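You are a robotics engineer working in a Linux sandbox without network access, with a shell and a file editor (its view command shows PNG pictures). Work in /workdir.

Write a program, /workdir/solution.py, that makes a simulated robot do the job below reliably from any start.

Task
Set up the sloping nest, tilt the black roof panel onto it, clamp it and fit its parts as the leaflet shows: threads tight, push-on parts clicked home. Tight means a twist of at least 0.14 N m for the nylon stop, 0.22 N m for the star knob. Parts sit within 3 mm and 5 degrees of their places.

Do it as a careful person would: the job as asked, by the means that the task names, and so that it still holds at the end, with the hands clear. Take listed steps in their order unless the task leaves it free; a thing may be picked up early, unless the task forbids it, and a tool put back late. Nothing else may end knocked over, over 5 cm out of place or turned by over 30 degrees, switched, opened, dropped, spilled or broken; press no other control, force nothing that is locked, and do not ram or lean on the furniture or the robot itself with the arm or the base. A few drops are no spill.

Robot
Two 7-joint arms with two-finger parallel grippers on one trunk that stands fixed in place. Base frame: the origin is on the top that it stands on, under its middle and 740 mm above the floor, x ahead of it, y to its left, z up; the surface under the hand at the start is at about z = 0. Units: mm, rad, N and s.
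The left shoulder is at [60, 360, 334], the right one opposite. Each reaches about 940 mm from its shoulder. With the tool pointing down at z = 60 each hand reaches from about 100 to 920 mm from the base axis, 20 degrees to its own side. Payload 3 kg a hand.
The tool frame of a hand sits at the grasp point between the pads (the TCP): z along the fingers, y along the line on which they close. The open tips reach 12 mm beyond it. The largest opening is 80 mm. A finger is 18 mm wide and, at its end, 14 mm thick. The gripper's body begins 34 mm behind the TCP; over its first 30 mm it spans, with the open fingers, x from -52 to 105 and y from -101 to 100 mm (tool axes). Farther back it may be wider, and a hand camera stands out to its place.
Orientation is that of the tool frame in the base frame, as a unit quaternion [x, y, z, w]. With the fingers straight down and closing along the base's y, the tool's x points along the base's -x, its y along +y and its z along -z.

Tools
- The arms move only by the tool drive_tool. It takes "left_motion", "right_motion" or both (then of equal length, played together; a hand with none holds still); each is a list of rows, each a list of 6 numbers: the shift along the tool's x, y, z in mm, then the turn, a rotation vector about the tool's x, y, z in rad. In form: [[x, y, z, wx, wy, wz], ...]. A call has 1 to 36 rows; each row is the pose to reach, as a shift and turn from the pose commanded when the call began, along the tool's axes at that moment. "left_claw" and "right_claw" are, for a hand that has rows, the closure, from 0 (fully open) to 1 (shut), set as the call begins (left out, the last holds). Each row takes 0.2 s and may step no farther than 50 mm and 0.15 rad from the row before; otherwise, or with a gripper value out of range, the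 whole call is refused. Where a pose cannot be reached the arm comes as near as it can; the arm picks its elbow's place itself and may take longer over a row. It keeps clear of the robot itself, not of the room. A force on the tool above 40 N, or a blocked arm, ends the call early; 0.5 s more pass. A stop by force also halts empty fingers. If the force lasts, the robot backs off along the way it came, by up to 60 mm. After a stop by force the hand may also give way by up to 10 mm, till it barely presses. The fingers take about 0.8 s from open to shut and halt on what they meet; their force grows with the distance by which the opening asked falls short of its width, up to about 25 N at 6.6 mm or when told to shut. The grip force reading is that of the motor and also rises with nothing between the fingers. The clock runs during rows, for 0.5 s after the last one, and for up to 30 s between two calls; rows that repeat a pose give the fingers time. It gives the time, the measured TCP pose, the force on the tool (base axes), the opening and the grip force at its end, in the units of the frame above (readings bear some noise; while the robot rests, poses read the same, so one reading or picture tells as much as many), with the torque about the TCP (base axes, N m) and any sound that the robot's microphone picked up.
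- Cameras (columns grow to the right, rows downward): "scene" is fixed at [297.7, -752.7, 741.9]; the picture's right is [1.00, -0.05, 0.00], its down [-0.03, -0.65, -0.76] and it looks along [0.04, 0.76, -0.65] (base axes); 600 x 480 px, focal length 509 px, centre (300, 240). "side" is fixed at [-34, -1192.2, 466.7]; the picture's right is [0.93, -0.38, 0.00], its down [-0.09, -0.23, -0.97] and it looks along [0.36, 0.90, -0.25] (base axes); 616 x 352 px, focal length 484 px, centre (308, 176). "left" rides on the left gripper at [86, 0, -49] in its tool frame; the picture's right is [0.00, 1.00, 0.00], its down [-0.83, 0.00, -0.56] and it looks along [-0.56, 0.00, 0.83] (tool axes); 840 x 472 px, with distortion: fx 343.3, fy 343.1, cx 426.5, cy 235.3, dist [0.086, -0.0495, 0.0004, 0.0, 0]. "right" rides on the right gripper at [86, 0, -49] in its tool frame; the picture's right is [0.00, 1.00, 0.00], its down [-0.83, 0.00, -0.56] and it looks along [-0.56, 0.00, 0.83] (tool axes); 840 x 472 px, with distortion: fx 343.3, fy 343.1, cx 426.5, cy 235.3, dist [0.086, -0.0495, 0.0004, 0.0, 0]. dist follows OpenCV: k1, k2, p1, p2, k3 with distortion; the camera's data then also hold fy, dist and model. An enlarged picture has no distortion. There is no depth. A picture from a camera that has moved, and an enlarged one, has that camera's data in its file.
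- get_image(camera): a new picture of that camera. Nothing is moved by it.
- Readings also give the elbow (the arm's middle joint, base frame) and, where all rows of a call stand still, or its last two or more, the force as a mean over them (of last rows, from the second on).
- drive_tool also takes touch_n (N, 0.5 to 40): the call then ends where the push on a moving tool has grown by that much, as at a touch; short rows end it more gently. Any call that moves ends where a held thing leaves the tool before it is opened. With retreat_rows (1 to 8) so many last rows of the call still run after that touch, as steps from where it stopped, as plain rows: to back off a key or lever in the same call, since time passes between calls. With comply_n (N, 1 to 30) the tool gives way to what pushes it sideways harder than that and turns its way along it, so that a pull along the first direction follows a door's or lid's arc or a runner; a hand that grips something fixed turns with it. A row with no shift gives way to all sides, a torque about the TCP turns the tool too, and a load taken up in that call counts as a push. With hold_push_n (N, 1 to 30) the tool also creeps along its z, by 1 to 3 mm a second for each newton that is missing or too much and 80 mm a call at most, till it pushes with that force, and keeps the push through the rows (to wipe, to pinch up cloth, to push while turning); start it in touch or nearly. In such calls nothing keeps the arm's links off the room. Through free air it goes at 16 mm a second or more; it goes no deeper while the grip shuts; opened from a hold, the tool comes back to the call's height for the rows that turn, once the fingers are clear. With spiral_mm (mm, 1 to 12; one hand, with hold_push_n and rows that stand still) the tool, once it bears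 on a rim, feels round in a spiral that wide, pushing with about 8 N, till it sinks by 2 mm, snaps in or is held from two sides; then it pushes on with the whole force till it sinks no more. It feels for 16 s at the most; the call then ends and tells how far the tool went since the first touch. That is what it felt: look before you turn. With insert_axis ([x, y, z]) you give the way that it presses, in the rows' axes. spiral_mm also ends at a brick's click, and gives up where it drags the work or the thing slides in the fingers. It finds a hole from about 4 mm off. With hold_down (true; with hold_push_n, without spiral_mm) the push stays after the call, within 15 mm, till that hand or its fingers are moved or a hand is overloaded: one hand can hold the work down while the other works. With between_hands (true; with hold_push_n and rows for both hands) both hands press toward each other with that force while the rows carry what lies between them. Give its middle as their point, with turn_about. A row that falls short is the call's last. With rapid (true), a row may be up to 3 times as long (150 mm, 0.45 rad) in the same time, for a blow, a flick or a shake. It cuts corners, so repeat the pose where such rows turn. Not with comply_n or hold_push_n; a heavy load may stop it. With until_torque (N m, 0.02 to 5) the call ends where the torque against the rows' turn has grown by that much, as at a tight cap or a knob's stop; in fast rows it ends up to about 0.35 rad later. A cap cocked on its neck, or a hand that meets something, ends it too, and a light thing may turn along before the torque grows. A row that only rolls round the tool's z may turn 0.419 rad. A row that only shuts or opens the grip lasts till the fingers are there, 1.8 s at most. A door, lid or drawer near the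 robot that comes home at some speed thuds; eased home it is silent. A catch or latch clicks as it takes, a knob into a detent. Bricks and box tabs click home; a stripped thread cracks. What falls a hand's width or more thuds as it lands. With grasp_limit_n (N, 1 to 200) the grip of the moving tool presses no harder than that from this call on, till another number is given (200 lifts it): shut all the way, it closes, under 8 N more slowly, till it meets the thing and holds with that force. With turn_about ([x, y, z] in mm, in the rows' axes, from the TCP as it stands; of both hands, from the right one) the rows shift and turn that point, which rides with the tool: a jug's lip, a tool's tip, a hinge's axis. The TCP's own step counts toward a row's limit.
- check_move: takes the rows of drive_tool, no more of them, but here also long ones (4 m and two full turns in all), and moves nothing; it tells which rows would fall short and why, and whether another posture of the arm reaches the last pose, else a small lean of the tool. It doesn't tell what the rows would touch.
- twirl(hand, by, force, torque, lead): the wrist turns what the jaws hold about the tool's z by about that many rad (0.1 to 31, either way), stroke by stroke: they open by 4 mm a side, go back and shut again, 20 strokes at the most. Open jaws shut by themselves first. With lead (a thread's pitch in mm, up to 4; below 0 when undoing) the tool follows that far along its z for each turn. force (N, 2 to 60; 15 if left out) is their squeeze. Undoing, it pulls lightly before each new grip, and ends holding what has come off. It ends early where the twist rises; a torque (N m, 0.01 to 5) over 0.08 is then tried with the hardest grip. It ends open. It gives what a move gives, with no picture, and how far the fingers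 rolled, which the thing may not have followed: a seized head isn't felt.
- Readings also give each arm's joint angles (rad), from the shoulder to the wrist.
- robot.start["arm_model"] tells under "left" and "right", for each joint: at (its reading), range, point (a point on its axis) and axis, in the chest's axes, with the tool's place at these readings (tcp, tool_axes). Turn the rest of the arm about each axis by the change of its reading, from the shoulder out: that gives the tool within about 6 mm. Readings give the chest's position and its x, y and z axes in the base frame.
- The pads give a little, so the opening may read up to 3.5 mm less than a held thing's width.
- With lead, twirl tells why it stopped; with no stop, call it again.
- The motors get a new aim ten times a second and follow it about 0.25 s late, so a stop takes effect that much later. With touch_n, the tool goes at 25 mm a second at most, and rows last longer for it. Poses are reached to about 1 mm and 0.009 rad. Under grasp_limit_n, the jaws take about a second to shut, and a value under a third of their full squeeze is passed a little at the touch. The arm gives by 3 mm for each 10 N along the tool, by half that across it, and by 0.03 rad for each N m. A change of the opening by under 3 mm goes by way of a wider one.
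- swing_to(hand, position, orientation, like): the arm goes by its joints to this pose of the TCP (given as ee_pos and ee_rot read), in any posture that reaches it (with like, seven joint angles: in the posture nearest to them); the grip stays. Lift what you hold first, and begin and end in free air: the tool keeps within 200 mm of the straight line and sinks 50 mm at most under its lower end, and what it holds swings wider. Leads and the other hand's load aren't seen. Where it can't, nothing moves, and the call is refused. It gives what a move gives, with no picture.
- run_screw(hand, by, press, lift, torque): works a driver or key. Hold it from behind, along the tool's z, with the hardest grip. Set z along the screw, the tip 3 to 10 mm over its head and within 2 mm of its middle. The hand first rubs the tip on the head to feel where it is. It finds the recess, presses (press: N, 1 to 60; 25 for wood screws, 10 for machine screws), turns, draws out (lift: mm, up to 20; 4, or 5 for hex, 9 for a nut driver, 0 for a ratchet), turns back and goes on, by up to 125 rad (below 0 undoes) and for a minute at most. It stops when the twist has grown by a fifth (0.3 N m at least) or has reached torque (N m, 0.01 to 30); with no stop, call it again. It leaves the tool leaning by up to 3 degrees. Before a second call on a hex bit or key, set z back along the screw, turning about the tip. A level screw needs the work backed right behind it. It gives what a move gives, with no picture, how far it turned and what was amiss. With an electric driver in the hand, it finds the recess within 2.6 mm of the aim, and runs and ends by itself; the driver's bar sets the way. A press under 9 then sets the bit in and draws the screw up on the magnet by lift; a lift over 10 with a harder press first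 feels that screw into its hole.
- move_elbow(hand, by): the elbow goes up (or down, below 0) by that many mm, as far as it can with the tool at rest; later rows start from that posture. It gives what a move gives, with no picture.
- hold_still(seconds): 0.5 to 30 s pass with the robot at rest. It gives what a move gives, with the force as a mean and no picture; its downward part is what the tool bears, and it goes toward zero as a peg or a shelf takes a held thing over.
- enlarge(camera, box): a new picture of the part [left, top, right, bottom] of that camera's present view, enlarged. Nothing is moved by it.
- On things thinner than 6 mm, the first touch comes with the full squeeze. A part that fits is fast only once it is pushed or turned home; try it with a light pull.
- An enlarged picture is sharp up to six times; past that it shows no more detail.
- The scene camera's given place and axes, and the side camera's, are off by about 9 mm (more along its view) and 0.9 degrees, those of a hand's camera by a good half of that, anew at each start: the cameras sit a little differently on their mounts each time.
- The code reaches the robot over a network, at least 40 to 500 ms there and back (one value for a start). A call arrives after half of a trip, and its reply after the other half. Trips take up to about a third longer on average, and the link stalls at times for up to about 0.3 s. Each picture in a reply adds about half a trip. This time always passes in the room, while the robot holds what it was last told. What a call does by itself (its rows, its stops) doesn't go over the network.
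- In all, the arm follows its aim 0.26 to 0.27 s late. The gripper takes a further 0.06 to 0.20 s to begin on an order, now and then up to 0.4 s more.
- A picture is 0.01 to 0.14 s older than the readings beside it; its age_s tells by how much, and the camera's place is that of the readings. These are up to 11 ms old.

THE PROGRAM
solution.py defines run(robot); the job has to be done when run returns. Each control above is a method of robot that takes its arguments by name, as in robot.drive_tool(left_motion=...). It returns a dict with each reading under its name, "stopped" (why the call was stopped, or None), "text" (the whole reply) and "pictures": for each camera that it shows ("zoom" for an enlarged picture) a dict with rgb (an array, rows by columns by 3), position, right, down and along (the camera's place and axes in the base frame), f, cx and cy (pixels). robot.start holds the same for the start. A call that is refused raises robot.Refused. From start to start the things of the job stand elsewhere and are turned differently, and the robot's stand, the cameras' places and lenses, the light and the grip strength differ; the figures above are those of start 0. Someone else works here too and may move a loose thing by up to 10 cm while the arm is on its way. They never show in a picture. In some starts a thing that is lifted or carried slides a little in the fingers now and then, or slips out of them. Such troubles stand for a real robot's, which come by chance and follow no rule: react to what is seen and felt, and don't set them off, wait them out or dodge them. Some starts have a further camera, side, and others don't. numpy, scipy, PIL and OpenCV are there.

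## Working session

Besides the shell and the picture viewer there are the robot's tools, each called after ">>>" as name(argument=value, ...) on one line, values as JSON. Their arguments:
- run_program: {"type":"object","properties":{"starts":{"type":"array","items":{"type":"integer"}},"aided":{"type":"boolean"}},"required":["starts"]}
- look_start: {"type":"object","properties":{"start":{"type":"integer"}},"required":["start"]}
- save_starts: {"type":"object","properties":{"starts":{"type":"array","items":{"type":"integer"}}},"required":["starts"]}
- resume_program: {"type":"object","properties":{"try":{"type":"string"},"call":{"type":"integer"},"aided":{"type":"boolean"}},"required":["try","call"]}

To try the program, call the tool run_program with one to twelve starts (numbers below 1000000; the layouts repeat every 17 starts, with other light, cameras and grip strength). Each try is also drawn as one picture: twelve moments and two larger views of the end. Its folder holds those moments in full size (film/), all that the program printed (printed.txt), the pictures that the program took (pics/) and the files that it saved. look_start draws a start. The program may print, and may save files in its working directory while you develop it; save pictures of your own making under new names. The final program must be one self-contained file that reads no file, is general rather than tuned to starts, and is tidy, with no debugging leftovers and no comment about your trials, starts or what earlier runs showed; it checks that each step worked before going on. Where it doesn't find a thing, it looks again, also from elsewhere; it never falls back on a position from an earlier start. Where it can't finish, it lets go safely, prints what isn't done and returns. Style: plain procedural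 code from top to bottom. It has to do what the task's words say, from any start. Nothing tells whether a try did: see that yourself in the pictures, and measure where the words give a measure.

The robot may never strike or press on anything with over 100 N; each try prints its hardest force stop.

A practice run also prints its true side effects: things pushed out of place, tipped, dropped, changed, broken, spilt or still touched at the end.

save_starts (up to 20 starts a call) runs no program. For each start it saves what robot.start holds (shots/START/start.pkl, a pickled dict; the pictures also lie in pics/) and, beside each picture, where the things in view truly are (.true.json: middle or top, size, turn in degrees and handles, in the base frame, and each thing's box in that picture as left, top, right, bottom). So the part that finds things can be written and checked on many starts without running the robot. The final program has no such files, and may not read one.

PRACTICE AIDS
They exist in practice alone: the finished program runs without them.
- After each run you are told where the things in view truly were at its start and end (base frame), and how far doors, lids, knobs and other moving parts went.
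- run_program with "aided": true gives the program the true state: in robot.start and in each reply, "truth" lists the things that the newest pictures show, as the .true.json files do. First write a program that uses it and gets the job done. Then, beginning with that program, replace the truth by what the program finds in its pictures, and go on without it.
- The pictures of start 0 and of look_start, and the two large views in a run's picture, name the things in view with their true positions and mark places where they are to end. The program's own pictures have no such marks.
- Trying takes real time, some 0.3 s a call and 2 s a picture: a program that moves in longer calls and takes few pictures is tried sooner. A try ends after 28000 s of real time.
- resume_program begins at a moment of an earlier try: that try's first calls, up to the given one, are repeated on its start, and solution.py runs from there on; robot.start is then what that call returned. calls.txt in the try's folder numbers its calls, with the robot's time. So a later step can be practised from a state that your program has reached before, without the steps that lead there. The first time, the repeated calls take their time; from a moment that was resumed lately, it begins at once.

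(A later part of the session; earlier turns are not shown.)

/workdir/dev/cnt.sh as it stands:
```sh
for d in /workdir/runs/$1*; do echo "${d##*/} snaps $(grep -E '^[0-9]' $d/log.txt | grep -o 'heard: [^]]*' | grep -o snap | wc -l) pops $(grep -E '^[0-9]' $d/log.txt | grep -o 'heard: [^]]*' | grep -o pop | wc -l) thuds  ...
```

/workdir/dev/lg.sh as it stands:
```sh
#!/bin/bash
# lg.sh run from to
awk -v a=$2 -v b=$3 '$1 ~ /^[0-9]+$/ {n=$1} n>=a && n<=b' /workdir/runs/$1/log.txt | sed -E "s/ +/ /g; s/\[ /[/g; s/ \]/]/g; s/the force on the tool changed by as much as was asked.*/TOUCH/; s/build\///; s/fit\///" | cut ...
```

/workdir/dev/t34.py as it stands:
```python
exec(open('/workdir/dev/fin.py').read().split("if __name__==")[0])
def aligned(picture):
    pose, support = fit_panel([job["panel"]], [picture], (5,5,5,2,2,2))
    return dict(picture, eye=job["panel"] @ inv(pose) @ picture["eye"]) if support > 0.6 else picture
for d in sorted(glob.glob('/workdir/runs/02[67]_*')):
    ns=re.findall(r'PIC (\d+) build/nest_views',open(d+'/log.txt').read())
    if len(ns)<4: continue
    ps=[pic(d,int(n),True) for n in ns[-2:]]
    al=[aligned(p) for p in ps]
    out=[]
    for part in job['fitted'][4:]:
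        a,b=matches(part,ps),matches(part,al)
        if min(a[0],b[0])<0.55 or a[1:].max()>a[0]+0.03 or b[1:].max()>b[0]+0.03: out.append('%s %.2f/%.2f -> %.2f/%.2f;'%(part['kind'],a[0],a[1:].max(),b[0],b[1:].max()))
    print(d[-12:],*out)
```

>>> run_program(starts=[352,353,354,355,356,358,359,360,361,364,366,371])

```text
start 352: the program ran to its end; ended at 1715 s after 595 calls; force stops 0; side effects: none; picture: runs/031_start352/film.png
truly, at the start (base frame, mm): black roof panel middle [395.0, 455.0, 46.0], turned 0.0 degrees; clamp bar middle [177.0, -83.0, 7.0], turned -54.0 degrees; rail slider middle [434.0, -264.0, 18.0], turned -71.0 degrees; clamp bar middle [212.0, -210.0, 7.0], turned -91.0 degrees; rail slider middle [412.0, -384.0, 18.0], turned -62.0 degrees; rest pad middle [216.0, 299.0, 11.0], turned -122.0 degrees; rest pad middle [295.0, 214.0, 11.0], turned -108.0 degrees; rest pad middle [295.0, 7.0, 11.0], turned -95.0 degrees; rest pad middle [249.0, 136.0, 11.0], turned -79.0 degrees; nylon stop middle [301.0, 101.0, 26.0], turned -121.0 degrees; nylon stop middle [256.0, -105.0, 26.0], turned -129.0 degrees; star knob middle [339.0, -179.0, 15.0], turned -119.0 degrees; rail buffer middle [299.0, -64.0, 17.0], turned -94.0 degrees; drain spout middle [438.0, -130.0, 17.0], turned -88.0 degrees; star knob middle [265.0, -218.0, 15.0], turned -93.0 degrees; rail buffer middle [306.0, -106.0, 17.0], turned -94.0 degrees
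truly, at the end (base frame, mm): black roof panel middle [410.0, 101.0, 145.0], turned -90.0 degrees; clamp bar middle [408.0, 275.0, 148.0], turned 90.0 degrees; rail slider middle [365.0, 212.0, 135.0], turned 90.0 degrees; clamp bar middle [408.0, -75.0, 148.0], turned -90.0 degrees; rail slider middle [365.0, -9.0, 135.0], turned 90.0 degrees; rest pad middle [473.0, -10.0, 157.0], turned -77.0 degrees; rest pad middle [369.0, 210.0, 97.0], turned -114.0 degrees; rest pad middle [369.0, -10.0, 97.0], turned -134.0 degrees; rest pad middle [473.0, 210.0, 157.0], turned -65.0 degrees; nylon stop middle [312.0, 30.0, 81.0], turned -79.0 degrees; nylon stop middle [312.0, 170.0, 81.0], turned -117.0 degrees; star knob middle [398.0, 276.0, 167.0], turned -112.0 degrees; rail buffer middle [340.0, -8.0, 119.0], turned -10.0 degrees; drain spout middle [342.0, 36.0, 120.0], turned 53.0 degrees; star knob middle [398.0, -76.0, 167.0], turned -111.0 degrees; rail buffer middle [340.0, 212.0, 119.0], turned -20.0 degrees
pick failed control box
The module is built.

start 353: the program ran to its end; ended at 1774 s after 656 calls; force stops 0; side effects: none; picture: runs/031_start353/film.png
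truly, at the start (base frame, mm): black roof panel middle [395.0, 455.0, 46.0], turned 0.0 degrees; clamp bar middle [293.0, -59.0, 7.0], turned -75.0 degrees; rail slider middle [435.0, -326.0, 18.0], turned -85.0 degrees; clamp bar middle [152.0, -206.0, 7.0], turned -55.0 degrees; rail slider middle [416.0, -399.0, 18.0], turned -83.0 degrees; rest pad middle [259.0, 308.0, 11.0], turned -121.0 degrees; rest pad middle [288.0, 223.0, 11.0], turned -71.0 degrees; rest pad middle [290.0, 117.0, 11.0], turned -106.0 degrees; rest pad middle [220.0, 84.0, 11.0], turned -89.0 degrees; nylon stop middle [262.0, 14.0, 26.0], turned -63.0 degrees; nylon stop middle [144.0, 37.0, 26.0], turned -95.0 degrees; star knob middle [221.0, -137.0, 15.0], turned -83.0 degrees; rail buffer middle [277.0, -143.0, 17.0], turned -111.0 degrees; drain spout middle [384.0, -199.0, 17.0], turned -103.0 degrees; star knob middle [269.0, -218.0, 15.0], turned -115.0 degrees; rail buffer middle [317.0, -121.0, 17.0], turned -113.0 degrees
truly, at the end (base frame, mm): black roof panel middle [410.0, 101.0, 145.0], turned -90.0 degrees; clamp bar middle [408.0, -74.0, 148.0], turned -90.0 degrees; rail slider middle [365.0, 212.0, 135.0], turned 90.0 degrees; clamp bar middle [408.0, 275.0, 148.0], turned 90.0 degrees; rail slider middle [366.0, -8.0, 135.0], turned 90.0 degrees; rest pad middle [369.0, 210.0, 97.0], turned -124.0 degrees; rest pad middle [473.0, -10.0, 157.0], turned -4.0 degrees; rest pad middle [369.0, -10.0, 97.0], turned -111.0 degrees; rest pad middle [473.0, 210.0, 157.0], turned -83.0 degrees; nylon stop middle [312.0, 170.0, 81.0], turned -15.0 degrees; nylon stop middle [312.0, 30.0, 81.0], turned -110.0 degrees; star knob middle [398.0, 276.0, 167.0], turned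 15.0 degrees; rail buffer middle [340.0, 211.0, 119.0], turned 91.0 degrees; drain spout middle [342.0, 35.0, 120.0], turned -68.0 degrees; star knob middle [398.0, -76.0, 167.0], turned -168.0 degrees; rail buffer middle [340.0, -9.0, 119.0], turned -104.0 degrees
pick failed clamp bar
Not finished: a rail slider was not seen in its place at the last look. Not fitted: nothing.

start 354: the program ran to its end; ended at 552 s after 261 calls; force stops 0; side effects: none; picture: runs/031_start354/film.png
truly, at the start (base frame, mm): black roof panel middle [345.0, 555.0, 46.0], turned 0.0 degrees; clamp bar middle [193.0, -63.0, 7.0], turned -71.0 degrees; rail slider middle [295.0, -167.0, 18.0], turned -63.0 degrees; clamp bar middle [76.0, -54.0, 7.0], turned -83.0 degrees; rail slider middle [348.0, -274.0, 18.0], turned -108.0 degrees; rest pad middle [140.0, 253.0, 11.0], turned -107.0 degrees; rest pad middle [220.0, 411.0, 11.0], turned -113.0 degrees; rest pad middle [211.0, 306.0, 11.0], turned -121.0 degrees; rest pad middle [222.0, 237.0, 11.0], turned -82.0 degrees; nylon stop middle [144.0, 179.0, 26.0], turned -80.0 degrees; nylon stop middle [189.0, 121.0, 26.0], turned -92.0 degrees; star knob middle [177.0, 29.0, 15.0], turned -88.0 degrees; rail buffer middle [318.0, -22.0, 17.0], turned -122.0 degrees; drain spout middle [263.0, -32.0, 17.0], turned -116.0 degrees; star knob middle [251.0, -91.0, 15.0], turned -124.0 degrees; rail buffer middle [343.0, -87.0, 17.0], turned -108.0 degrees
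truly, at the end (base frame, mm): black roof panel middle [345.0, 555.0, 46.0], turned 0.0 degrees; clamp bar middle [193.0, -63.0, 7.0], turned -71.0 degrees; rail slider middle [295.0, -167.0, 18.0], turned -63.0 degrees; clamp bar middle [76.0, -54.0, 7.0], turned -83.0 degrees; rail slider middle [348.0, -274.0, 18.0], turned -108.0 degrees; rest pad middle [423.0, 90.0, 157.0], turned -76.0 degrees; rest pad middle [319.0, 90.0, 97.0], turned 81.0 degrees; rest pad middle [319.0, 310.0, 97.0], turned -92.0 degrees; rest pad middle [423.0, 310.0, 157.0], turned -79.0 degrees; nylon stop middle [226.0, 321.0, 12.0], turned 1.0 degrees; nylon stop middle [260.0, 270.0, 84.0], turned -37.0 degrees; star knob middle [177.0, 29.0, 15.0], turned -88.0 degrees; rail buffer middle [318.0, -22.0, 17.0], turned -122.0 degrees; drain spout middle [263.0, -32.0, 17.0], turned -116.0 degrees; star knob middle [251.0, -91.0, 15.0], turned -124.0 degrees; rail buffer middle [343.0, -87.0, 17.0], turned -108.0 degrees
not fastened nylon stop
Not finished: a nylon stop could not be tightened. Not fitted: nylon stop, nylon stop, roof panel, clamp bar, clamp bar, star knob, star knob, rail buffer, rail buffer, rail slider, rail slider, drain spout, drain spout, motor, control box.

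start 355: the program ran to its end; ended at 1547 s after 575 calls; force stops 0; side effects: none; picture: runs/031_start355/film.png
truly, at the start (base frame, mm): black roof panel middle [395.0, 455.0, 46.0], turned 0.0 degrees; clamp bar middle [234.0, -130.0, 7.0], turned -72.0 degrees; rail slider middle [436.0, -272.0, 18.0], turned -55.0 degrees; clamp bar middle [201.0, -259.0, 7.0], turned -87.0 degrees; rail slider middle [373.0, -353.0, 18.0], turned -71.0 degrees; rest pad middle [191.0, 245.0, 11.0], turned -78.0 degrees; rest pad middle [252.0, 278.0, 11.0], turned -122.0 degrees; rest pad middle [266.0, 142.0, 11.0], turned -111.0 degrees; rest pad middle [236.0, 83.0, 11.0], turned -83.0 degrees; nylon stop middle [258.0, -1.0, 26.0], turned -79.0 degrees; nylon stop middle [179.0, 71.0, 26.0], turned -104.0 degrees; star knob middle [297.0, -154.0, 15.0], turned -88.0 degrees; rail buffer middle [408.0, -151.0, 17.0], turned -67.0 degrees; drain spout middle [344.0, -132.0, 17.0], turned -117.0 degrees; star knob middle [296.0, -227.0, 15.0], turned -110.0 degrees; rail buffer middle [481.0, -146.0, 17.0], turned -109.0 degrees
truly, at the end (base frame, mm): black roof panel middle [410.0, 100.0, 145.0], turned -90.0 degrees; clamp bar middle [408.0, -76.0, 148.0], turned -90.0 degrees; rail slider middle [366.0, 210.0, 135.0], turned 90.0 degrees; clamp bar middle [408.0, 274.0, 148.0], turned 89.0 degrees; rail slider middle [365.0, -11.0, 135.0], turned -90.0 degrees; rest pad middle [473.0, -10.0, 157.0], turned -79.0 degrees; rest pad middle [369.0, 210.0, 97.0], turned -100.0 degrees; rest pad middle [369.0, -10.0, 97.0], turned -34.0 degrees; rest pad middle [473.0, 210.0, 157.0], turned -67.0 degrees; nylon stop middle [312.0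, 30.0, 81.0], turned -101.0 degrees; nylon stop middle [312.0, 170.0, 81.0], turned -108.0 degrees; star knob middle [398.0, 276.0, 167.0], turned -108.0 degrees; rail buffer middle [340.0, 210.0, 119.0], turned -57.0 degrees; drain spout middle [342.0, 34.0, 120.0], turned 28.0 degrees; star knob middle [398.0, -76.0, 167.0], turned 170.0 degrees; rail buffer middle [340.0, -10.0, 119.0], turned 71.0 degrees
The module is built.

start 356: the program ran to its end; ended at 1488 s after 569 calls; force stops 0; side effects: none; picture: runs/031_start356/film.png
truly, at the start (base frame, mm): black roof panel middle [395.0, 405.0, 46.0], turned 0.0 degrees; clamp bar middle [265.0, -193.0, 7.0], turned -127.0 degrees; rail slider middle [308.0, -300.0, 18.0], turned -80.0 degrees; clamp bar middle [241.0, -282.0, 7.0], turned -80.0 degrees; rail slider middle [365.0, -393.0, 18.0], turned -78.0 degrees; rest pad middle [291.0, 171.0, 11.0], turned -78.0 degrees; rest pad middle [235.0, 164.0, 11.0], turned -60.0 degrees; rest pad middle [299.0, 97.0, 11.0], turned -92.0 degrees; rest pad middle [226.0, 12.0, 11.0], turned -69.0 degrees; nylon stop middle [260.0, -64.0, 26.0], turned -61.0 degrees; nylon stop middle [190.0, -112.0, 26.0], turned -122.0 degrees; star knob middle [268.0, -121.0, 15.0], turned -125.0 degrees; rail buffer middle [378.0, -184.0, 17.0], turned -80.0 degrees; drain spout middle [376.0, -221.0, 17.0], turned -73.0 degrees; star knob middle [330.0, -217.0, 15.0], turned -95.0 degrees; rail buffer middle [392.0, -259.0, 17.0], turned -95.0 degrees
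truly, at the end (base frame, mm): black roof panel middle [410.0, 50.0, 145.0], turned -90.0 degrees; clamp bar middle [408.0, 226.0, 148.0], turned 90.0 degrees; rail slider middle [366.0, -60.0, 135.0], turned -90.0 degrees; clamp bar middle [408.0, -126.0, 148.0], turned -90.0 degrees; rail slider middle [365.0, 161.0, 135.0], turned -90.0 degrees; rest pad middle [369.0, 160.0, 97.0], turned 2.0 degrees; rest pad middle [369.0, -60.0, 97.0], turned -177.0 degrees; rest pad middle [473.0, -60.0, 157.0], turned -45.0 degrees; nylon stop middle [312.0, -20.0, 81.0], turned -88.0 degrees; nylon stop middle [312.0, 120.0, 81.0], turned -140.0 degrees; star knob middle [398.0, -126.0, 167.0], turned -107.0 degrees; rail buffer middle [340.0, -60.0, 119.0], turned 83.0 degrees; drain spout middle [342.0, -16.0, 120.0], turned 62.0 degrees; star knob middle [398.0, 226.0, 167.0], turned -111.0 degrees; rail buffer middle [340.0, 160.0, 119.0], turned -57.0 degrees; drain spout middle [342.0, 116.0, 120.0], turned -96.0 degrees
The module is built.

start 358: the program ran to its end; ended at 2049 s after 723 calls; force stops 0; side effects: none; picture: runs/031_start358/film.png
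truly, at the start (base frame, mm): black roof panel middle [345.0, 555.0, 46.0], turned 0.0 degrees; clamp bar middle [203.0, -20.0, 7.0], turned -121.0 degrees; rail slider middle [296.0, -157.0, 18.0], turned -80.0 degrees; clamp bar middle [138.0, -40.0, 7.0], turned -99.0 degrees; rail slider middle [351.0, -264.0, 18.0], turned -94.0 degrees; rest pad middle [211.0, 398.0, 11.0], turned -74.0 degrees; rest pad middle [220.0, 305.0, 11.0], turned -91.0 degrees; rest pad middle [220.0, 224.0, 11.0], turned -84.0 degrees; rest pad middle [154.0, 152.0, 11.0], turned -89.0 degrees; nylon stop middle [217.0, 86.0, 26.0], turned -113.0 degrees; nylon stop middle [118.0, 103.0, 26.0], turned -104.0 degrees; star knob middle [269.0, -56.0, 15.0], turned -74.0 degrees; rail buffer middle [318.0, -24.0, 17.0], turned -95.0 degrees; drain spout middle [456.0, -17.0, 17.0], turned -93.0 degrees; star knob middle [231.0, -134.0, 15.0], turned -80.0 degrees; rail buffer middle [320.0, -119.0, 17.0], turned -65.0 degrees
truly, at the end (base frame, mm): black roof panel middle [360.0, 201.0, 145.0], turned -90.0 degrees; clamp bar middle [358.0, 376.0, 148.0], turned 90.0 degrees; rail slider middle [315.0, 312.0, 135.0], turned -90.0 degrees; clamp bar middle [358.0, 25.0, 148.0], turned -90.0 degrees; rail slider middle [315.0, 91.0, 135.0], turned 90.0 degrees; rest pad middle [319.0, 310.0, 97.0], turned -95.0 degrees; rest pad middle [319.0, 90.0, 97.0], turned -137.0 degrees; rest pad middle [423.0, 310.0, 157.0], turned -86.0 degrees; rest pad middle [423.0, 90.0, 157.0], turned -34.0 degrees; nylon stop middle [262.0, 130.0, 81.0], turned -71.0 degrees; nylon stop middle [262.0, 270.0, 81.0], turned -124.0 degrees; star knob middle [348.0, 376.0, 167.0], turned -110.0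 degrees; rail buffer middle [290.0, 91.0, 119.0], turned 81.0 degrees; drain spout middle [292.0, 135.0, 120.0], turned 30.0 degrees; star knob middle [348.0, 24.0, 167.0], turned -106.0 degrees; rail buffer middle [290.0, 311.0, 119.0], turned 175.0 degrees
pick failed clamp bar
The module is built.

start 359: the program ran to its end; ended at 1568 s after 600 calls; force stops 0; side effects: none; picture: runs/031_start359/film.png
truly, at the start (base frame, mm): black roof panel middle [395.0, 405.0, 46.0], turned 0.0 degrees; clamp bar middle [187.0, -177.0, 7.0], turned -100.0 degrees; rail slider middle [376.0, -323.0, 18.0], turned -103.0 degrees; clamp bar middle [191.0, -254.0, 7.0], turned -82.0 degrees; rail slider middle [298.0, -379.0, 18.0], turned -101.0 degrees; rest pad middle [295.0, 88.0, 11.0], turned -78.0 degrees; rest pad middle [267.0, 242.0, 11.0], turned -66.0 degrees; rest pad middle [210.0, 144.0, 11.0], turned -81.0 degrees; rest pad middle [259.0, 37.0, 11.0], turned -71.0 degrees; nylon stop middle [254.0, -36.0, 26.0], turned -57.0 degrees; nylon stop middle [197.0, -43.0, 26.0], turned -80.0 degrees; star knob middle [220.0, -98.0, 15.0], turned -68.0 degrees; rail buffer middle [302.0, -144.0, 17.0], turned -92.0 degrees; drain spout middle [477.0, -174.0, 17.0], turned -64.0 degrees; star knob middle [301.0, -248.0, 15.0], turned -69.0 degrees; rail buffer middle [389.0, -278.0, 17.0], turned -125.0 degrees
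truly, at the end (base frame, mm): black roof panel middle [410.0, 51.0, 145.0], turned -90.0 degrees; clamp bar middle [408.0, 226.0, 148.0], turned 90.0 degrees; rail slider middle [366.0, 162.0, 135.0], turned 90.0 degrees; clamp bar middle [408.0, -124.0, 148.0], turned -90.0 degrees; rail slider middle [365.0, -58.0, 135.0], turned -90.0 degrees; rest pad middle [369.0, 160.0, 97.0], turned -81.0 degrees; rest pad middle [473.0, -60.0, 157.0], turned 1.0 degrees; rest pad middle [473.0, 160.0, 157.0], turned -96.0 degrees; rest pad middle [369.0, -60.0, 97.0], turned 58.0 degrees; nylon stop middle [312.0, 120.0, 81.0], turned -25.0 degrees; nylon stop middle [312.0, -20.0, 81.0], turned -72.0 degrees; star knob middle [398.0, 226.0, 167.0], turned -108.0 degrees; rail buffer middle [340.0, -59.0, 119.0], turned -14.0 degrees; drain spout middle [342.0, 117.0, 120.0], turned -46.0 degrees; star knob middle [398.0, -126.0, 167.0], turned -133.0 degrees; rail buffer middle [340.0, 161.0, 119.0], turned 111.0 degrees
The module is built.

start 360: the program ran to its end; ended at 1805 s after 628 calls; force stops 0; side effects: none; picture: runs/031_start360/film.png
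truly, at the start (base frame, mm): black roof panel middle [395.0, 505.0, 46.0], turned 0.0 degrees; clamp bar middle [295.0, -50.0, 7.0], turned -106.0 degrees; rail slider middle [412.0, -251.0, 18.0], turned -99.0 degrees; clamp bar middle [236.0, -78.0, 7.0], turned -84.0 degrees; rail slider middle [237.0, -172.0, 18.0], turned -77.0 degrees; rest pad middle [174.0, 294.0, 11.0], turned -124.0 degrees; rest pad middle [269.0, 257.0, 11.0], turned -123.0 degrees; rest pad middle [301.0, 198.0, 11.0], turned -60.0 degrees; rest pad middle [298.0, 137.0, 11.0], turned -89.0 degrees; nylon stop middle [184.0, 170.0, 26.0], turned -114.0 degrees; nylon stop middle [196.0, 35.0, 26.0], turned -124.0 degrees; star knob middle [309.0, -121.0, 15.0], turned -101.0 degrees; rail buffer middle [383.0, -90.0, 17.0], turned -63.0 degrees; drain spout middle [528.0, -85.0, 17.0], turned -126.0 degrees; star knob middle [298.0, -183.0, 15.0], turned -106.0 degrees; rail buffer middle [403.0, -180.0, 17.0], turned -57.0 degrees
truly, at the end (base frame, mm): black roof panel middle [410.0, 151.0, 145.0], turned -90.0 degrees; clamp bar middle [408.0, -25.0, 148.0], turned -90.0 degrees; rail slider middle [365.0, 262.0, 135.0], turned -90.0 degrees; clamp bar middle [408.0, 325.0, 148.0], turned 90.0 degrees; rail slider middle [366.0, 41.0, 135.0], turned -90.0 degrees; rest pad middle [369.0, 40.0, 97.0], turned -32.0 degrees; rest pad middle [473.0, 260.0, 157.0], turned -120.0 degrees; rest pad middle [369.0, 260.0, 97.0], turned -46.0 degrees; rest pad middle [473.0, 40.0, 157.0], turned -141.0 degrees; nylon stop middle [312.0, 220.0, 81.0], turned -101.0 degrees; nylon stop middle [312.0, 80.0, 81.0], turned -65.0 degrees; star knob middle [398.0, 326.0, 167.0], turned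 -110.0 degrees; rail buffer middle [340.0, 41.0, 119.0], turned 131.0 degrees; drain spout middle [342.0, 85.0, 120.0], turned 49.0 degrees; star knob middle [398.0, -26.0, 167.0], turned -110.0 degrees; rail buffer middle [340.0, 261.0, 119.0], turned -60.0 degrees
pick failed clamp bar
The module is built.

start 361: the program ran to its end; ended at 1814 s after 615 calls; force stops 0; side effects: none; picture: runs/031_start361/film.png
truly, at the start (base frame, mm): black roof panel middle [345.0, 455.0, 46.0], turned 0.0 degrees; clamp bar middle [172.0, -146.0, 7.0], turned -120.0 degrees; rail slider middle [370.0, -251.0, 18.0], turned -92.0 degrees; clamp bar middle [213.0, -265.0, 7.0], turned -71.0 degrees; rail slider middle [375.0, -310.0, 18.0], turned -75.0 degrees; rest pad middle [239.0, 164.0, 11.0], turned -71.0 degrees; rest pad middle [248.0, 77.0, 11.0], turned -122.0 degrees; star knob middle [225.0, -65.0, 15.0], turned -64.0 degrees; rail buffer middle [307.0, -122.0, 17.0], turned -66.0 degrees; drain spout middle [436.0, -205.0, 17.0], turned -126.0 degrees; star knob middle [275.0, -193.0, 15.0], turned -122.0 degrees; rail buffer middle [434.0, -147.0, 17.0], turned -75.0 degrees; drain spout middle [502.0, -156.0, 17.0], turned -74.0 degrees; vent motor middle [591.0, -210.0, 17.0], turned -81.0 degrees; control unit middle [473.0, -334.0, 11.0], turned -75.0 degrees; leaflet middle [648.0, 112.0, 263.0], turned -89.0 degrees
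truly, at the end (base frame, mm): black roof panel middle [360.0, 101.0, 145.0], turned -90.0 degrees; clamp bar middle [358.0, 276.0, 148.0], turned 90.0 degrees; rail slider middle [315.0, 212.0, 135.0], turned 90.0 degrees; clamp bar middle [358.0, -76.0, 148.0], turned -90.0 degrees; rail slider middle [316.0, -9.0, 135.0], turned 90.0 degrees; rest pad middle [319.0, 210.0, 97.0], turned -82.0 degrees; rest pad middle [319.0, -10.0, 97.0], turned 160.0 degrees; nylon stop middle [262.0, 170.0, 81.0], turned -84.0 degrees; nylon stop middle [262.0, 30.0, 81.0], turned -49.0 degrees; star knob middle [348.0, 276.0, 167.0], turned 125.0 degrees; rail buffer middle [290.0, -9.0, 119.0], turned -74.0 degrees; drain spout middle [292.0, 167.0, 120.0], turned 48.0 degrees; star knob middle [348.0, -76.0, 167.0], turned -169.0 degrees; rail buffer middle [290.0, 211.0, 119.0], turned -71.0 degrees; drain spout middle [292.0, 35.0, 120.0], turned 83.0 degrees; vent motor middle [395.0, 101.0, 179.0], turned -90.0 degrees
The module is built.

start 364: the program ran to its end; ended at 2178 s after 869 calls; force stops 1, the hardest at 40 N; side effects: none; picture: runs/031_start364/film.png
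truly, at the start (base frame, mm): black roof panel middle [345.0, 555.0, 46.0], turned 0.0 degrees; clamp bar middle [223.0, -51.0, 7.0], turned -94.0 degrees; rail slider middle [332.0, -187.0, 18.0], turned -96.0 degrees; clamp bar middle [110.0, -98.0, 7.0], turned -94.0 degrees; rail slider middle [450.0, -292.0, 18.0], turned -70.0 degrees; rest pad middle [202.0, 413.0, 11.0], turned -83.0 degrees; rest pad middle [174.0, 298.0, 11.0], turned -122.0 degrees; rest pad middle [238.0, 339.0, 11.0], turned -113.0 degrees; rest pad middle [238.0, 182.0, 11.0], turned -57.0 degrees; nylon stop middle [158.0, 96.0, 26.0], turned -61.0 degrees; nylon stop middle [183.0, 29.0, 26.0], turned -57.0 degrees; star knob middle [275.0, -36.0, 15.0], turned -90.0 degrees; rail buffer middle [360.0, -73.0, 17.0], turned -81.0 degrees; drain spout middle [308.0, -87.0, 17.0], turned -57.0 degrees; star knob middle [189.0, -147.0, 15.0], turned -119.0 degrees; rail buffer middle [435.0, -68.0, 17.0], turned -85.0 degrees
truly, at the end (base frame, mm): black roof panel middle [360.0, 201.0, 145.0], turned -90.0 degrees; clamp bar middle [358.0, 25.0, 148.0], turned -90.0 degrees; rail slider middle [316.0, 91.0, 135.0], turned 90.0 degrees; clamp bar middle [358.0, 375.0, 148.0], turned 90.0 degrees; rail slider middle [315.0, 312.0, 135.0], turned 90.0 degrees; rest pad middle [319.0, 90.0, 97.0], turned -67.0 degrees; rest pad middle [423.0, 90.0, 157.0], turned -120.0 degrees; rest pad middle [319.0, 310.0, 97.0], turned -107.0 degrees; rest pad middle [423.0, 310.0, 157.0], turned -60.0 degrees; nylon stop middle [262.0, 270.0, 81.0], turned -15.0 degrees; nylon stop middle [262.0, 130.0, 81.0], turned 46.0 degrees; star knob middle [348.0, 24.0, 167.0], turned -123.0 degrees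; rail buffer middle [290.0, 91.0, 119.0], turned -46.0 degrees; drain spout middle [292.0, 267.0, 120.0], turned -78.0 degrees; star knob middle [348.0, 376.0, 167.0], turned -175.0 degrees; rail buffer middle [290.0, 311.0, 119.0], turned -75.0 degrees
pick failed star knob
pick failed drain spout
pick failed drain spout
not fastened control box
Not finished: a rail slider was not seen in its place at the last look. Not fitted: nothing.

start 366: the program ran to its end; ended at 1723 s after 646 calls; force stops 0; side effects: none; picture: runs/031_start366/film.png
truly, at the start (base frame, mm): black roof panel middle [345.0, 455.0, 46.0], turned 0.0 degrees; clamp bar middle [139.0, -114.0, 7.0], turned -90.0 degrees; rail slider middle [414.0, -329.0, 18.0], turned -75.0 degrees; clamp bar middle [189.0, -177.0, 7.0], turned -104.0 degrees; rail slider middle [444.0, -392.0, 18.0], turned -79.0 degrees; rest pad middle [246.0, 161.0, 11.0], turned -80.0 degrees; rest pad middle [204.0, 221.0, 11.0], turned -102.0 degrees; rest pad middle [162.0, 117.0, 11.0], turned -110.0 degrees; rest pad middle [209.0, 23.0, 11.0], turned -55.0 degrees; nylon stop middle [248.0, 114.0, 26.0], turned -85.0 degrees; nylon stop middle [131.0, 56.0, 26.0], turned -98.0 degrees; star knob middle [238.0, -108.0, 15.0], turned -98.0 degrees; rail buffer middle [360.0, -156.0, 17.0], turned -120.0 degrees; drain spout middle [407.0, -119.0, 17.0], turned -82.0 degrees; star knob middle [262.0, -164.0, 15.0], turned -86.0 degrees; rail buffer middle [361.0, -258.0, 17.0], turned -73.0 degrees
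truly, at the end (base frame, mm): black roof panel middle [360.0, 100.0, 145.0], turned -90.0 degrees; clamp bar middle [358.0, 274.0, 148.0], turned 90.0 degrees; rail slider middle [315.0, -10.0, 135.0], turned 90.0 degrees; clamp bar middle [358.0, -76.0, 148.0], turned -90.0 degrees; rail slider middle [316.0, 210.0, 135.0], turned 90.0 degrees; rest pad middle [423.0, 210.0, 157.0], turned -23.0 degrees; rest pad middle [423.0, -10.0, 157.0], turned -48.0 degrees; rest pad middle [319.0, 210.0, 97.0], turned -29.0 degrees; nylon stop middle [262.0, 30.0, 81.0], turned -122.0 degrees; nylon stop middle [262.0, 170.0, 81.0], turned -46.0 degrees; star knob middle [348.0, -76.0, 167.0], turned -169.0 degrees; rail buffer middle [290.0, -10.0, 119.0], turned 75.0 degrees; drain spout middle [292.0, 34.0, 120.0], turned -41.0 degrees; star knob middle [348.0, 276.0, 167.0], turned -56.0 degrees; rail buffer middle [290.0, 210.0, 119.0], turned 178.0 degrees; drain spout middle [292.0, 166.0, 120.0], turned -50.0 degrees
The module is built.

start 371: the program ran to its end; ended at 2099 s after 704 calls; force stops 1, the hardest at 40 N; side effects: none; picture: runs/031_start371/film.png
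truly, at the start (base frame, mm): black roof panel middle [345.0, 555.0, 46.0], turned 0.0 degrees; clamp bar middle [193.0, -63.0, 7.0], turned -71.0 degrees; rail slider middle [295.0, -167.0, 18.0], turned -63.0 degrees; clamp bar middle [76.0, -54.0, 7.0], turned -83.0 degrees; rail slider middle [348.0, -274.0, 18.0], turned -108.0 degrees; rest pad middle [140.0, 253.0, 11.0], turned -107.0 degrees; rest pad middle [220.0, 411.0, 11.0], turned -113.0 degrees; rest pad middle [211.0, 306.0, 11.0], turned -121.0 degrees; rest pad middle [222.0, 237.0, 11.0], turned -82.0 degrees; nylon stop middle [144.0, 179.0, 26.0], turned -80.0 degrees; nylon stop middle [189.0, 121.0, 26.0], turned -92.0 degrees; star knob middle [177.0, 29.0, 15.0], turned -88.0 degrees; rail buffer middle [318.0, -22.0, 17.0], turned -122.0 degrees; drain spout middle [263.0, -32.0, 17.0], turned -116.0 degrees; star knob middle [251.0, -91.0, 15.0], turned -124.0 degrees; rail buffer middle [343.0, -87.0, 17.0], turned -108.0 degrees
truly, at the end (base frame, mm): black roof panel middle [360.0, 201.0, 145.0], turned -90.0 degrees; clamp bar middle [358.0, 375.0, 148.0], turned 89.0 degrees; rail slider middle [315.0, 311.0, 135.0], turned -90.0 degrees; clamp bar middle [358.0, 24.0, 148.0], turned -90.0 degrees; rail slider middle [315.0, 91.0, 135.0], turned 90.0 degrees; rest pad middle [319.0, 90.0, 97.0], turned -14.0 degrees; rest pad middle [319.0, 310.0, 97.0], turned -90.0 degrees; rest pad middle [423.0, 310.0, 157.0], turned -79.0 degrees; nylon stop middle [262.0, 270.0, 81.0], turned -88.0 degrees; nylon stop middle [262.0, 130.0, 81.0], turned -64.0 degrees; star knob middle [348.0, 376.0, 167.0], turned 106.0 degrees; rail buffer middle [290.0, 91.0, 119.0], turned 62.0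 degrees; drain spout middle [292.0, 135.0, 120.0], turned 43.0 degrees; star knob middle [348.0, 24.0, 167.0], turned -168.0 degrees; rail buffer middle [290.0, 311.0, 119.0], turned -122.0 degrees; drain spout middle [292.0, 267.0, 120.0], turned -84.0 degrees
pick failed rest pad
pick failed control box
The module is built.
```

```bash
cd /workdir && bash dev/cnt.sh 031; grep -n "nylon stop" runs/031_start354/log.txt | head -3 | cut -c1-200; tail -62 runs/031_start354/log.txt | cut -c1-290
```

```text
031_start352 snaps 10 pops 0 thuds 0 torque 8
031_start353 snaps 10 pops 0 thuds 0 torque 8
031_start354 snaps 4 pops 0 thuds 0 torque 0
031_start355 snaps 10 pops 0 thuds 0 torque 8
031_start356 snaps 10 pops 0 thuds 0 torque 8
031_start358 snaps 10 pops 0 thuds 0 torque 8
031_start359 snaps 10 pops 0 thuds 0 torque 8
031_start360 snaps 10 pops 0 thuds 0 torque 8
031_start361 snaps 10 pops 0 thuds 0 torque 8
031_start364 snaps 10 pops 0 thuds 0 torque 8
031_start366 snaps 10 pops 0 thuds 0 torque 8
031_start371 snaps 10 pops 0 thuds 0 torque 8
207:  = plan_direct {{nylon stop <[143.4 179.9   0.1] [ 0.   0.  -2.7]>} right cost 0.0 grasp <[ 0.   0.  28.1] [180.  15. -75.]> q[ 1.36  0.35  0.08  2.4   0.39  0.16 -0.73]} 1.6s
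233:  = plan_direct {{nylon stop <[187.9 122.2   0.1] [0.  0.  0.6]>} right cost 0.0 grasp <[ 0.   0.  28.1] [-180.   15. -135.]> q[ 1.29  0.27 -0.04  2.51 -0.69  0.16  1.14]} 1.8s
265:   seen nylon stop 7 > {'snap': 4, 'pop': 0}
204 440.4 look/make_room/travel/drive r {'touch_n': 10} [244.3 268.8 175.1] F [ 0.7 -0.4  0.3] M [-0.   -0.02  0.06] w 0.0 31.4 
205 443.5 make_room/travel/swing/swing_once r  [635.2 -21.2 631.7] F [-0.6 -0.1  0.2] M [ 0.04  0.   -0.01] w 0.0 30.9 
206 445.9 make_room/travel/swing/swing_once r  [ 609.8 -686.4  770.8] F [-0.5 -0.4  0.6] M [ 0.01 -0.01  0.01] w 0.0 30.3 
207 447.9 make_room/travel/swing/swing_once r  [ 234.1 -948.   318.4] F [-0.  -0.2 -0.7] M [ 0.03  0.03 -0.  ] w 0.0 31.3 
208 450.7 look/travel/swing/swing_once l  [407.  542.8 373.2] F [0.1 0.5 0.4] M [-0.03  0.02  0.01] w 46.2 0.0 
209 453.3 look/travel/swing/swing_once l  [238.6 316.3 300.1] F [ 0.1 -0.5  0. ] M [ 0.   -0.01  0.02] w 46.2 0.0 
210 454.7 look_down/look/set_fingers/stay l {'left_claw': 0.0} [238.8 316.3 300.2] F [-0.3 -0.6 -0.1] M [-0.01 -0.02  0.01] w 80.0 0.1 
211 PIC 35 fit/survey/look_down/look
212 457.5 look/travel/swing/swing_once l  [283.5 241.8 150.5] F [1.  0.  0.2] M [ 0.02 -0.02 -0.02] w 80.0 0.1 
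213 458.5 look_down/look/set_fingers/stay l {'left_claw': 0.0} [283.4 242.1 150.6] F [ 1.   0.8 -0.5] M [-0.01 -0.04  0.  ] w 80.0 0.0 
214 PIC 36 fit/survey/look_down/look
  = discover None 6.7s
  = plan_direct {{nylon stop <[187.9 122.2   0.1] [0.  0.  0.6]>} right cost 0.0 grasp <[ 0.   0.  28.1] [-180.   15. -135.]> q[ 1.29  0.27 -0.04  2.51 -0.69  0.16  1.14]} 1.8s
215 469.3 make_room/travel/swing/swing_once l  [369.4 196.7 300. ] F [-0.4 -0.2 -0.1] M [ 0.01 -0.01 -0.  ] w 80.0 0.1 
216 472.3 make_room/travel/swing/swing_once l  [513.9 534.3 353.2] F [-0.6 -0.6 -0.7] M [ 0.01  0.04 -0.  ] w 80.0 0.1 
217 475.4 make_room/travel/swing/swing_once l  [256.1 921.3 179.3] F [ 0.5 -0.1 -0.1] M [-0.    0.01  0.02] w 80.0 0.0 
218 476.8 fit/pick/set_fingers/stay r {'right_claw': 0.57} [ 236.3 -948.4  319. ] F [ 0.1  0.3 -0.3] M [ 0.04 -0.02 -0.01] w 33.9 0.0 
219 480.1 pick/travel/swing/swing_once r  [ 610.3 -351.4  414.2] F [ 0.1 -0.5  0.6] M [-0.03  0.03 -0.  ] w 33.9 0.1 
220 483.6 pick/travel/swing/swing_once r  [183.2 116.6 299.9] F [-0.3 -0.2  1.1] M [-0.    0.06 -0.  ] w 33.9 0.1 
221 485.4 pick/travel/swing/swing_once r  [183.  116.7  97. ] F [ 0.5  0.3 -0.2] M [ 0.02  0.02 -0.01] w 33.9 0.1 
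223 PIC 37 build/fit/pick
  = confirm <[189.  122.2   0.1] [0.  0.  0.6]> 0.1s
224 488.7 build/fit/pick/drive r {'touch_n': 6} [186.6 120.1  59.9] F [-0.7 -0.3 -0.4] M [ 0.02 -0.01  0.03] w 33.9 0.2 
225 490.9 build/fit/pick/drive r {'touch_n': 6} [188.6 122.3  28.1] F [-0.7  0.4  0.5] M [ 0.01 -0.04 -0.03] w 33.9 0.0 
226 492.1 fit/pick/set_fingers/stay r {'right_claw': 1.0} [188.7 122.4  28.4] F [-0.2 -1.3 -0. ] M [ 0.    0.01 -0.01] w 23.0 41.9 
227 494.3 build/fit/pick/drive r  [183.1 116.   96.8] F [0.  0.1 0.3] M [-0.04  0.01  0.  ] w 23.0 42.2 
228 496.8 carry/travel/swing/swing_once r  [250.5 270.9 126. ] F [-0.1  0.3  1.4] M [ 0.01 -0.02  0.01] w 23.0 42.4 
230 PIC 38 fit/fasten/in_hand/in_hand
   in hand <[0.2 0.2 1.4] [-0. -0.  0.]>
231 500.0 fasten/insert/reach/drive r {'touch_n': 6} [254.2 269.7  96.2] F [0.4 0.1 0.7] M [ 0.   -0.04  0.01] w 23.0 42.0 
232 501.0 fasten/insert/reach/drive r {'touch_n': 6} [253.3 269.3  94.5] F [ 0.3 -1.2  0. ] M [ 0.02  0.02 -0.01] w 23.0 41.9 
233 502.0 fasten/insert/reach/drive r {'touch_n': 6} [254.2 270.6  95.4] F [-0.6  0.   0.3] M [ 0.01 -0.01 -0.02] w 23.0 41.7 
234 503.0 fasten/insert/reach/drive r {'touch_n': 6} [253.  270.2  95.4] F [-0.3  0.1  0.3] M [-0.01  0.01 -0.02] w 23.0 42.1 
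235 504.9 fit/fasten/insert/drive r {'touch_n': 4} [256.8 270.3  90. ] F [ 0.7 -0.5  0.3] M [0. 0. 0.] w 23.0 42.5 ['stopped in row 5 (right hand): the force on the tool changed by as much as was asked; the commanded pose now l']
236 507.7 fit/fasten/insert/stay r {'hold_push_n': 10} [259.3 270.2  86.3] F [ 0.2 -1.7 -8.1] M [ 0.02  0.08 -0.  ] w 23.0 42.2 
237 509.3 fit/fasten/set_fingers/stay r {'right_claw': 0.58} [259.2 270.2  86.2] F [ 0.5 -0.3 -1.5] M [ 0.03 -0.01  0.  ] w 33.9 0.0 
  = plan_strokes (-75, -15) 0.0s
238 512.8 fasten/tighten/reach/drive r  [259.9 270.4  83.4] F [-0.4  0.7  0. ] M [ 0.01 -0.02 -0.01] w 33.9 0.0 
239 513.8 fasten/tighten/reach/drive r  [259.9 270.4  83.3] F [-0.3 -0.7  0.1] M [-0.01 -0.01  0.  ] w 33.9 0.0 ['right hand out of reach, approached as far as the arm can: row 1 (row 1: the arm would meet the other arm; sho']
240 514.8 fasten/tighten/reach/drive r  [259.9 270.4  83.3] F [-0.2 -0.2 -0. ] M [-0.01  0.01 -0.03] w 33.9 0.0 ['right hand out of reach, approached as far as the arm can: row 1 (row 1: the arm would meet the other arm; sho']
241 515.8 fasten/tighten/reach/drive r  [259.9 270.4  83.3] F [-0.1 -0.3 -1. ] M [-0.03 -0.01 -0.01] w 33.9 0.1 ['right hand out of reach, approached as far as the arm can: row 1 (row 1: the arm would meet the other arm; sho']
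242 516.8 fit/fasten/withdraw/drive r  [259.9 270.4  83.3] F [-0.6  0.4 -0.8] M [0.   0.02 0.01] w 33.9 0.0 ['right hand out of reach, approached as far as the arm can: row 1 (row 1: the arm would meet the other arm; sho']
243 517.8 fit/fasten/withdraw/drive r  [259.9 270.4  83.3] F [-0.3  0.   0.2] M [ 0.01 -0.03 -0.01] w 33.9 0.0 ['right hand out of reach, approached as far as the arm can: row 1 (row 1: the arm would meet the other arm; sho']
244 PIC 39 build/fit
   seen nylon stop 7 > {'snap': 4, 'pop': 0}
245 522.1 make_room/travel/swing/swing_once r  [524.2 -81.9 551.3] F [-0.9 -0.   0.1] M [0.02 0.03 0.  ] w 33.9 0.0 
246 524.4 make_room/travel/swing/swing_once r  [ 590.1 -585.2  481.9] F [ 0.  -0.6 -0.7] M [-0.01 -0.02 -0.  ] w 33.9 0.0 
247 527.4 make_room/travel/swing/swing_once r  [ 237.4 -948.2  318.5] F [ 0.1 -0.1 -0.5] M [0.03 0.03 0.02] w 33.9 0.0 
248 530.5 look/travel/swing/swing_once l  [472.4 547.4 356.6] F [-0.8  0.4 -0.2] M [ 0.03  0.01 -0.02] w 80.0 0.1 
249 533.4 look/travel/swing/swing_once l  [331.9 251.9 356. ] F [ 0.5  0.6 -0.3] M [ 0.01  0.04 -0.02] w 80.0 0.2 
250 534.4 look_down/look/set_fingers/stay l {'left_claw': 0.0} [332.1 251.9 356.1] F [-0.1 -0.2  0.6] M [-0.03  0.01 -0.02] w 80.0 0.1 
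251 PIC 40 fit/nest_views/look_down/look
252 536.8 look/travel/swing/swing_once l  [331.6 148.6 356.1] F [-0.1 -0.2  0.4] M [ 0.   -0.01 -0.01] w 80.0 0.1 
253 537.8 look_down/look/set_fingers/stay l {'left_claw': 0.0} [331.5 148.8 356.1] F [-1.2 -0.4  0.1] M [-0.02 -0.01 -0.01] w 80.0 0.1 
254 PIC 41 fit/nest_views/look_down/look
   seen nylon stop 4 > {'snap': 4, 'pop': 0}
255 540.1 fit/retighten/set_fingers/stay l {'left_claw': 0.57} [331.5 148.7 356.1] F [-1.4  0.1 -0.4] M [-0.02 -0.01  0.  ] w 34.2 0.0 
256 543.4 make_room/travel/swing/swing_once l  [520.1 498.1 378.4] F [ 1.  -0.   0.7] M [-0.03  0.01  0.01] w 34.2 0.1 
257 547.0 make_room/travel/swing/swing_once l  [256.3 929.4 215.8] F [0.6 0.3 0.1] M [-0.01 -0.01 -0.01] w 34.2 0.1 
258 548.8 fit/retighten/set_fingers/stay r {'right_claw': 0.57} [ 236.3 -948.2  318.8] F [ 0.3  0.4 -0.5] M [-0.02 -0.    0.01] w 33.9 0.1 
259 550.4 stand_clear/travel/swing/swing_once l  [237.4 948.  318.9] F [-0.2 -0.9  0. ] M [-0.01  0.02  0.01] w 34.2 0.1 
260 551.6 stand_clear/travel/swing/swing_once r  [ 236.3 -948.1  319. ] F [ 0.3  0.8 -0.8] M [-0.   -0.01 -0.02] w 33.9 0.1 
```

```bash
cd /workdir && sed -i 's/runs\/02\[67\]_\*/runs\/031_*/' dev/t34.py && sed -i 's/^def aligned(picture)/def aligned1(picture)/; s/aligned(p) for/aligned1(p) for/' dev/t34.py && python dev/t34.py; grep -h "passed its limit\|above 40" runs/031_*/log.txt | cut -c1-330
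```

```text
031_start352 rail slider 0.52/0.59 -> 0.59/0.45;
031_start353 rail slider 0.43/0.59 -> 0.66/0.47;
031_start355
031_start356
031_start358 rail slider 0.41/0.54 -> 0.62/0.46; rail slider 0.52/0.37 -> 0.66/0.49;
031_start359
031_start360
031_start361 rail slider 0.49/0.54 -> 0.64/0.44;
031_start364 rail slider 0.47/0.51 -> 0.70/0.51;
031_start366
031_start371
116 227.8 set_down/travel/swing/swing_once r  [ 565.2 -234.7  413.2] F [ 0.2 -0.2  0.1] M [ 0.03  0.01 -0.02] w 27.0 26.0 ['the right wrist leant on something, up to 16 N', 'hardest press of base, trunk or arm so far: 54 N', 'stopped (right hand): the force on the tool passed its limit at 40 N (the readings are from after the st
162 370.2 set_down/travel/swing/swing_once l  [734.5 372.  513.7] F [ 2.4 -1.2 -4. ] M [ 0.05  0.12 -0.06] w 26.7 33.3 ['stopped (left hand): the force on the tool passed its limit at 40 N (the readings are from after the stop); th']
```

```bash
cd /workdir && bash dev/lg.sh 031_start364 108 122 420; echo; bash dev/lg.sh 031_start371 152 168 420
```

```text
108 211.7 pick/reach/drive r {'touch_n': 6} [172.5 300.2 25.8] F [0.6 0.2 0.] M [-0. 0. 0.03] w 33.9 0.0 
109 212.8 pick/set_fingers/stay r {'right_claw': 1.0} [172.6 300.2 26.] F [0.9 0.7 -0.6] M [-0.01 0.02 0.03] w 27.4 26.3 
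110 214.9 pick/drive r [185.7 280.4 82.7] F [-1.3 0.7 0.1] M [0.01 0.01 -0.02] w 27.3 25.8 
111 PIC 24 set_down/in_hand/in_hand
 in hand <[0.7 0. -0.1] [-0. 0. -0.]>
 = plan_direct {{rest pad <[500. -220. 0.1] [0. 0. 60.]>} right cost 0.0 grasp <[0. 0. 16.] [180. 0. 105.]> q[0.31 0.25 -0. 2.52 0. 0.37 0.57]} 1.1s
112 220.1 set_down/travel/swing/swing_once r [446.3 153. 352.8] F [0.9 -1.1 0.1] M [-0.02 0.02 0.02] w 27.0 26.1 
113 222.3 set_down/travel/swing/swing_once r [506.1 -252.6 527.7] F [-0.3 -0.6 0.5] M [-0.03 0.02 -0.01] w 27.0 26.1 
114 224.0 set_down/travel/swing/swing_once r [552.3 -236.1 391.3] F [0.2 -0.2 0.5] M [-0.02 -0.01 0.02] w 27.0 25.8 ['the right wrist leant on something, up to 65 N', 'hardest press of base, trunk or arm so far: 54 N', 'stopped (right hand): the arm was blocked (hand on something outside); the commanded pose is now the measured ']
115 226.6 set_down/travel/drive r {'touch_n': 10} [565.7 -240.6 435.5] F [-0.8 0.3 -0.2] M [-0.02 0.02 -0.03] w 27.0 25.8 ['the right wrist leant on something, up to 18 N', 'hardest press of base, trunk or arm so far: 54 N']
116 227.8 set_down/travel/swing/swing_once r [565.2 -234.7 413.2] F [0.2 -0.2 0.1] M [0.03 0.01 -0.02] w 27.0 26.0 ['the right wrist leant on something, up to 16 N', 'hardest press of base, trunk or arm so far: 54 N', 'stopped (right hand): the force on the tool passed its limit at 40 N (the readings are from after the stop); t']
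117 230.3 set_down/travel/drive r {'touch_n': 10} [579.1 -238.4 458.1] F [0.2 0.2 -0.5] M [-0.01 -0.01 0.02] w 27.0 26.2 ['hardest press of base, trunk or arm so far: 54 N']
118 231.7 set_down/travel/swing/swing_once r [576.1 -223.5 428.1] F [0.6 -0.4 1.1] M [-0.02 0.01 0.01] w 27.0 26.0 ['the right wrist leant on something, up to 84 N', 'hardest press of base, trunk or arm so far: 54 N', 'stopped (right hand): the arm was blocked; the commanded pose is now the measured one']
119 233.3 set_down/travel/drive r {'touch_n': 10} [579. -225.9 442.2] F [0.7 0.7 -0.3] M [-0.01 -0.02 -0.03] w 27.0 25.6 ['the right wrist leant on something, up to 38 N', 'hardest press of base, trunk or arm so far: 54 N', 'stopped in row 3 (right hand): the arm was blocked (hand on something outside); the commanded pose is now the ']
120 235.0 set_down/travel/swing/swing_once r [563.4 -219. 422.9] F [-0.2 0.2 0.] M [-0.01 -0. 0.02] w 27.0 25.7 ['the right wrist leant on something, up to 25 N', 'hardest press of base, trunk or arm so far: 54 N', 'stopped (right hand): the arm was blocked (hand on something outside); the commanded pose is now the measured ']
121 236.2 set_down/travel/swing/swing_once r [566. -219.2 419.] F [-0.3 -0.7 0.4] M [-0.03 0.01 0.01] w 27.0 26.3 ['the right wrist leant on something, up to 36 N', 'hardest press of base, trunk or arm so far: 54 N', 'stopped (right hand): the arm was blocked (hand on something outside); the commanded pose is now the measured ']
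122 237.2 set_down/travel/drive r {'touch_n': 10} [567.3 -219.4 420.7] F [0.4 0.2 -0.3] M [0. 0.01 0.04] w 27.0 25.9 ['the right wrist leant on something, up to 15 N', 'hardest press of base, trunk or arm so far: 54 N', 'stopped in row 2 (right hand): the arm was blocked; the commanded pose is now the measured one']

152 348.0 pick/travel/swing/swing_once l [227.4 404. 96.1] F [-0.2 0.3 0.2] M [0.01 -0. -0.01] w 34.0 0.1 
154 PIC 29 pick
 = confirm <[219.7 411. 0.1] [0. -0. 9.]> 0.1s
155 351.9 pick/drive l {'touch_n': 6} [224.6 407.3 59.4] F [0.6 0.1 0.4] M [0.01 -0.01 0.01] w 34.0 0.1 
156 354.4 pick/drive l {'touch_n': 6} [221.8 410.1 28.1] F [0.3 -0.7 0.1] M [-0.02 -0.05 -0.04] w 34.0 0.1 
157 355.8 pick/set_fingers/stay l {'left_claw': 1.0} [221.9 410.1 28.3] F [-0.8 -0.6 -0.3] M [0.01 -0.01 -0.02] w 26.8 33.4 
158 358.2 pick/drive l [226.5 404.2 96.] F [-0.2 0.2 -0.1] M [0.01 -0.01 0.03] w 26.8 33.3 
159 PIC 30 set_down/in_hand/in_hand
 in hand <[-0.1 -0.6 -0.4] [-0. 0. 0.]>
 = plan_direct {{rest pad <[440. -80. 0.1] [0. 0. 0.]>} right cost 0.0 grasp <[0. 0. 16.] [180. 0. -75.]> q[0.63 0.27 0.01 2.49 -0.01 0.39 -1.19]} 1.2s
160 366.2 set_down/travel/swing/swing_once l [453.8 760.6 250.3] F [-0.6 -1. -0.3] M [-0.02 -0.04 0.01] w 26.8 33.4 
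161 368.2 set_down/travel/swing/swing_once l [591.8 743.7 402.3] F [0.6 0.6 -0.8] M [0.01 -0.01 0.] w 26.8 32.3 
162 370.2 set_down/travel/swing/swing_once l [734.5 372. 513.7] F [2.4 -1.2 -4.] M [0.05 0.12 -0.06] w 26.7 33.3 ['stopped (left hand): the force on the tool passed its limit at 40 N (the readings are from after the stop); th']
163 372.8 set_down/travel/drive l {'touch_n': 10} [717. 369.9 549.7] F [-1.2 -0.5 -0.3] M [-0.01 -0.02 -0.] w 26.7 33.1 
164 376.2 set_down/travel/swing/swing_once l [694.7 138.7 455.2] F [-0.3 0. -0.6] M [0.03 0. -0.] w 26.6 32.6 
165 378.5 set_down/travel/swing/swing_once l [446.4 -86. 250.3] F [0.3 0.6 0.7] M [0.01 0.02 -0.01] w 26.6 33.1 
166 380.1 set_down/travel/swing/swing_once l [446.5 -85.3 97.7] F [-0.7 -1.1 -0.4] M [0.01 -0.05 0.] w 26.6 33.2 
167 382.9 set_down/drive l {'touch_n': 4} [442. -81.7 53.4] F [-0.6 0.7 0.8] M [0.02 -0.01 -0.02] w 26.6 33.1 
168 386.1 set_down/drive l {'touch_n': 3} [441.9 -80.9 30.8] F [-0. 0.2 -0.2] M [-0.01 0.04 -0.] w 26.6 32.7 ['stopped in row 11 (left hand): TOUCH
```

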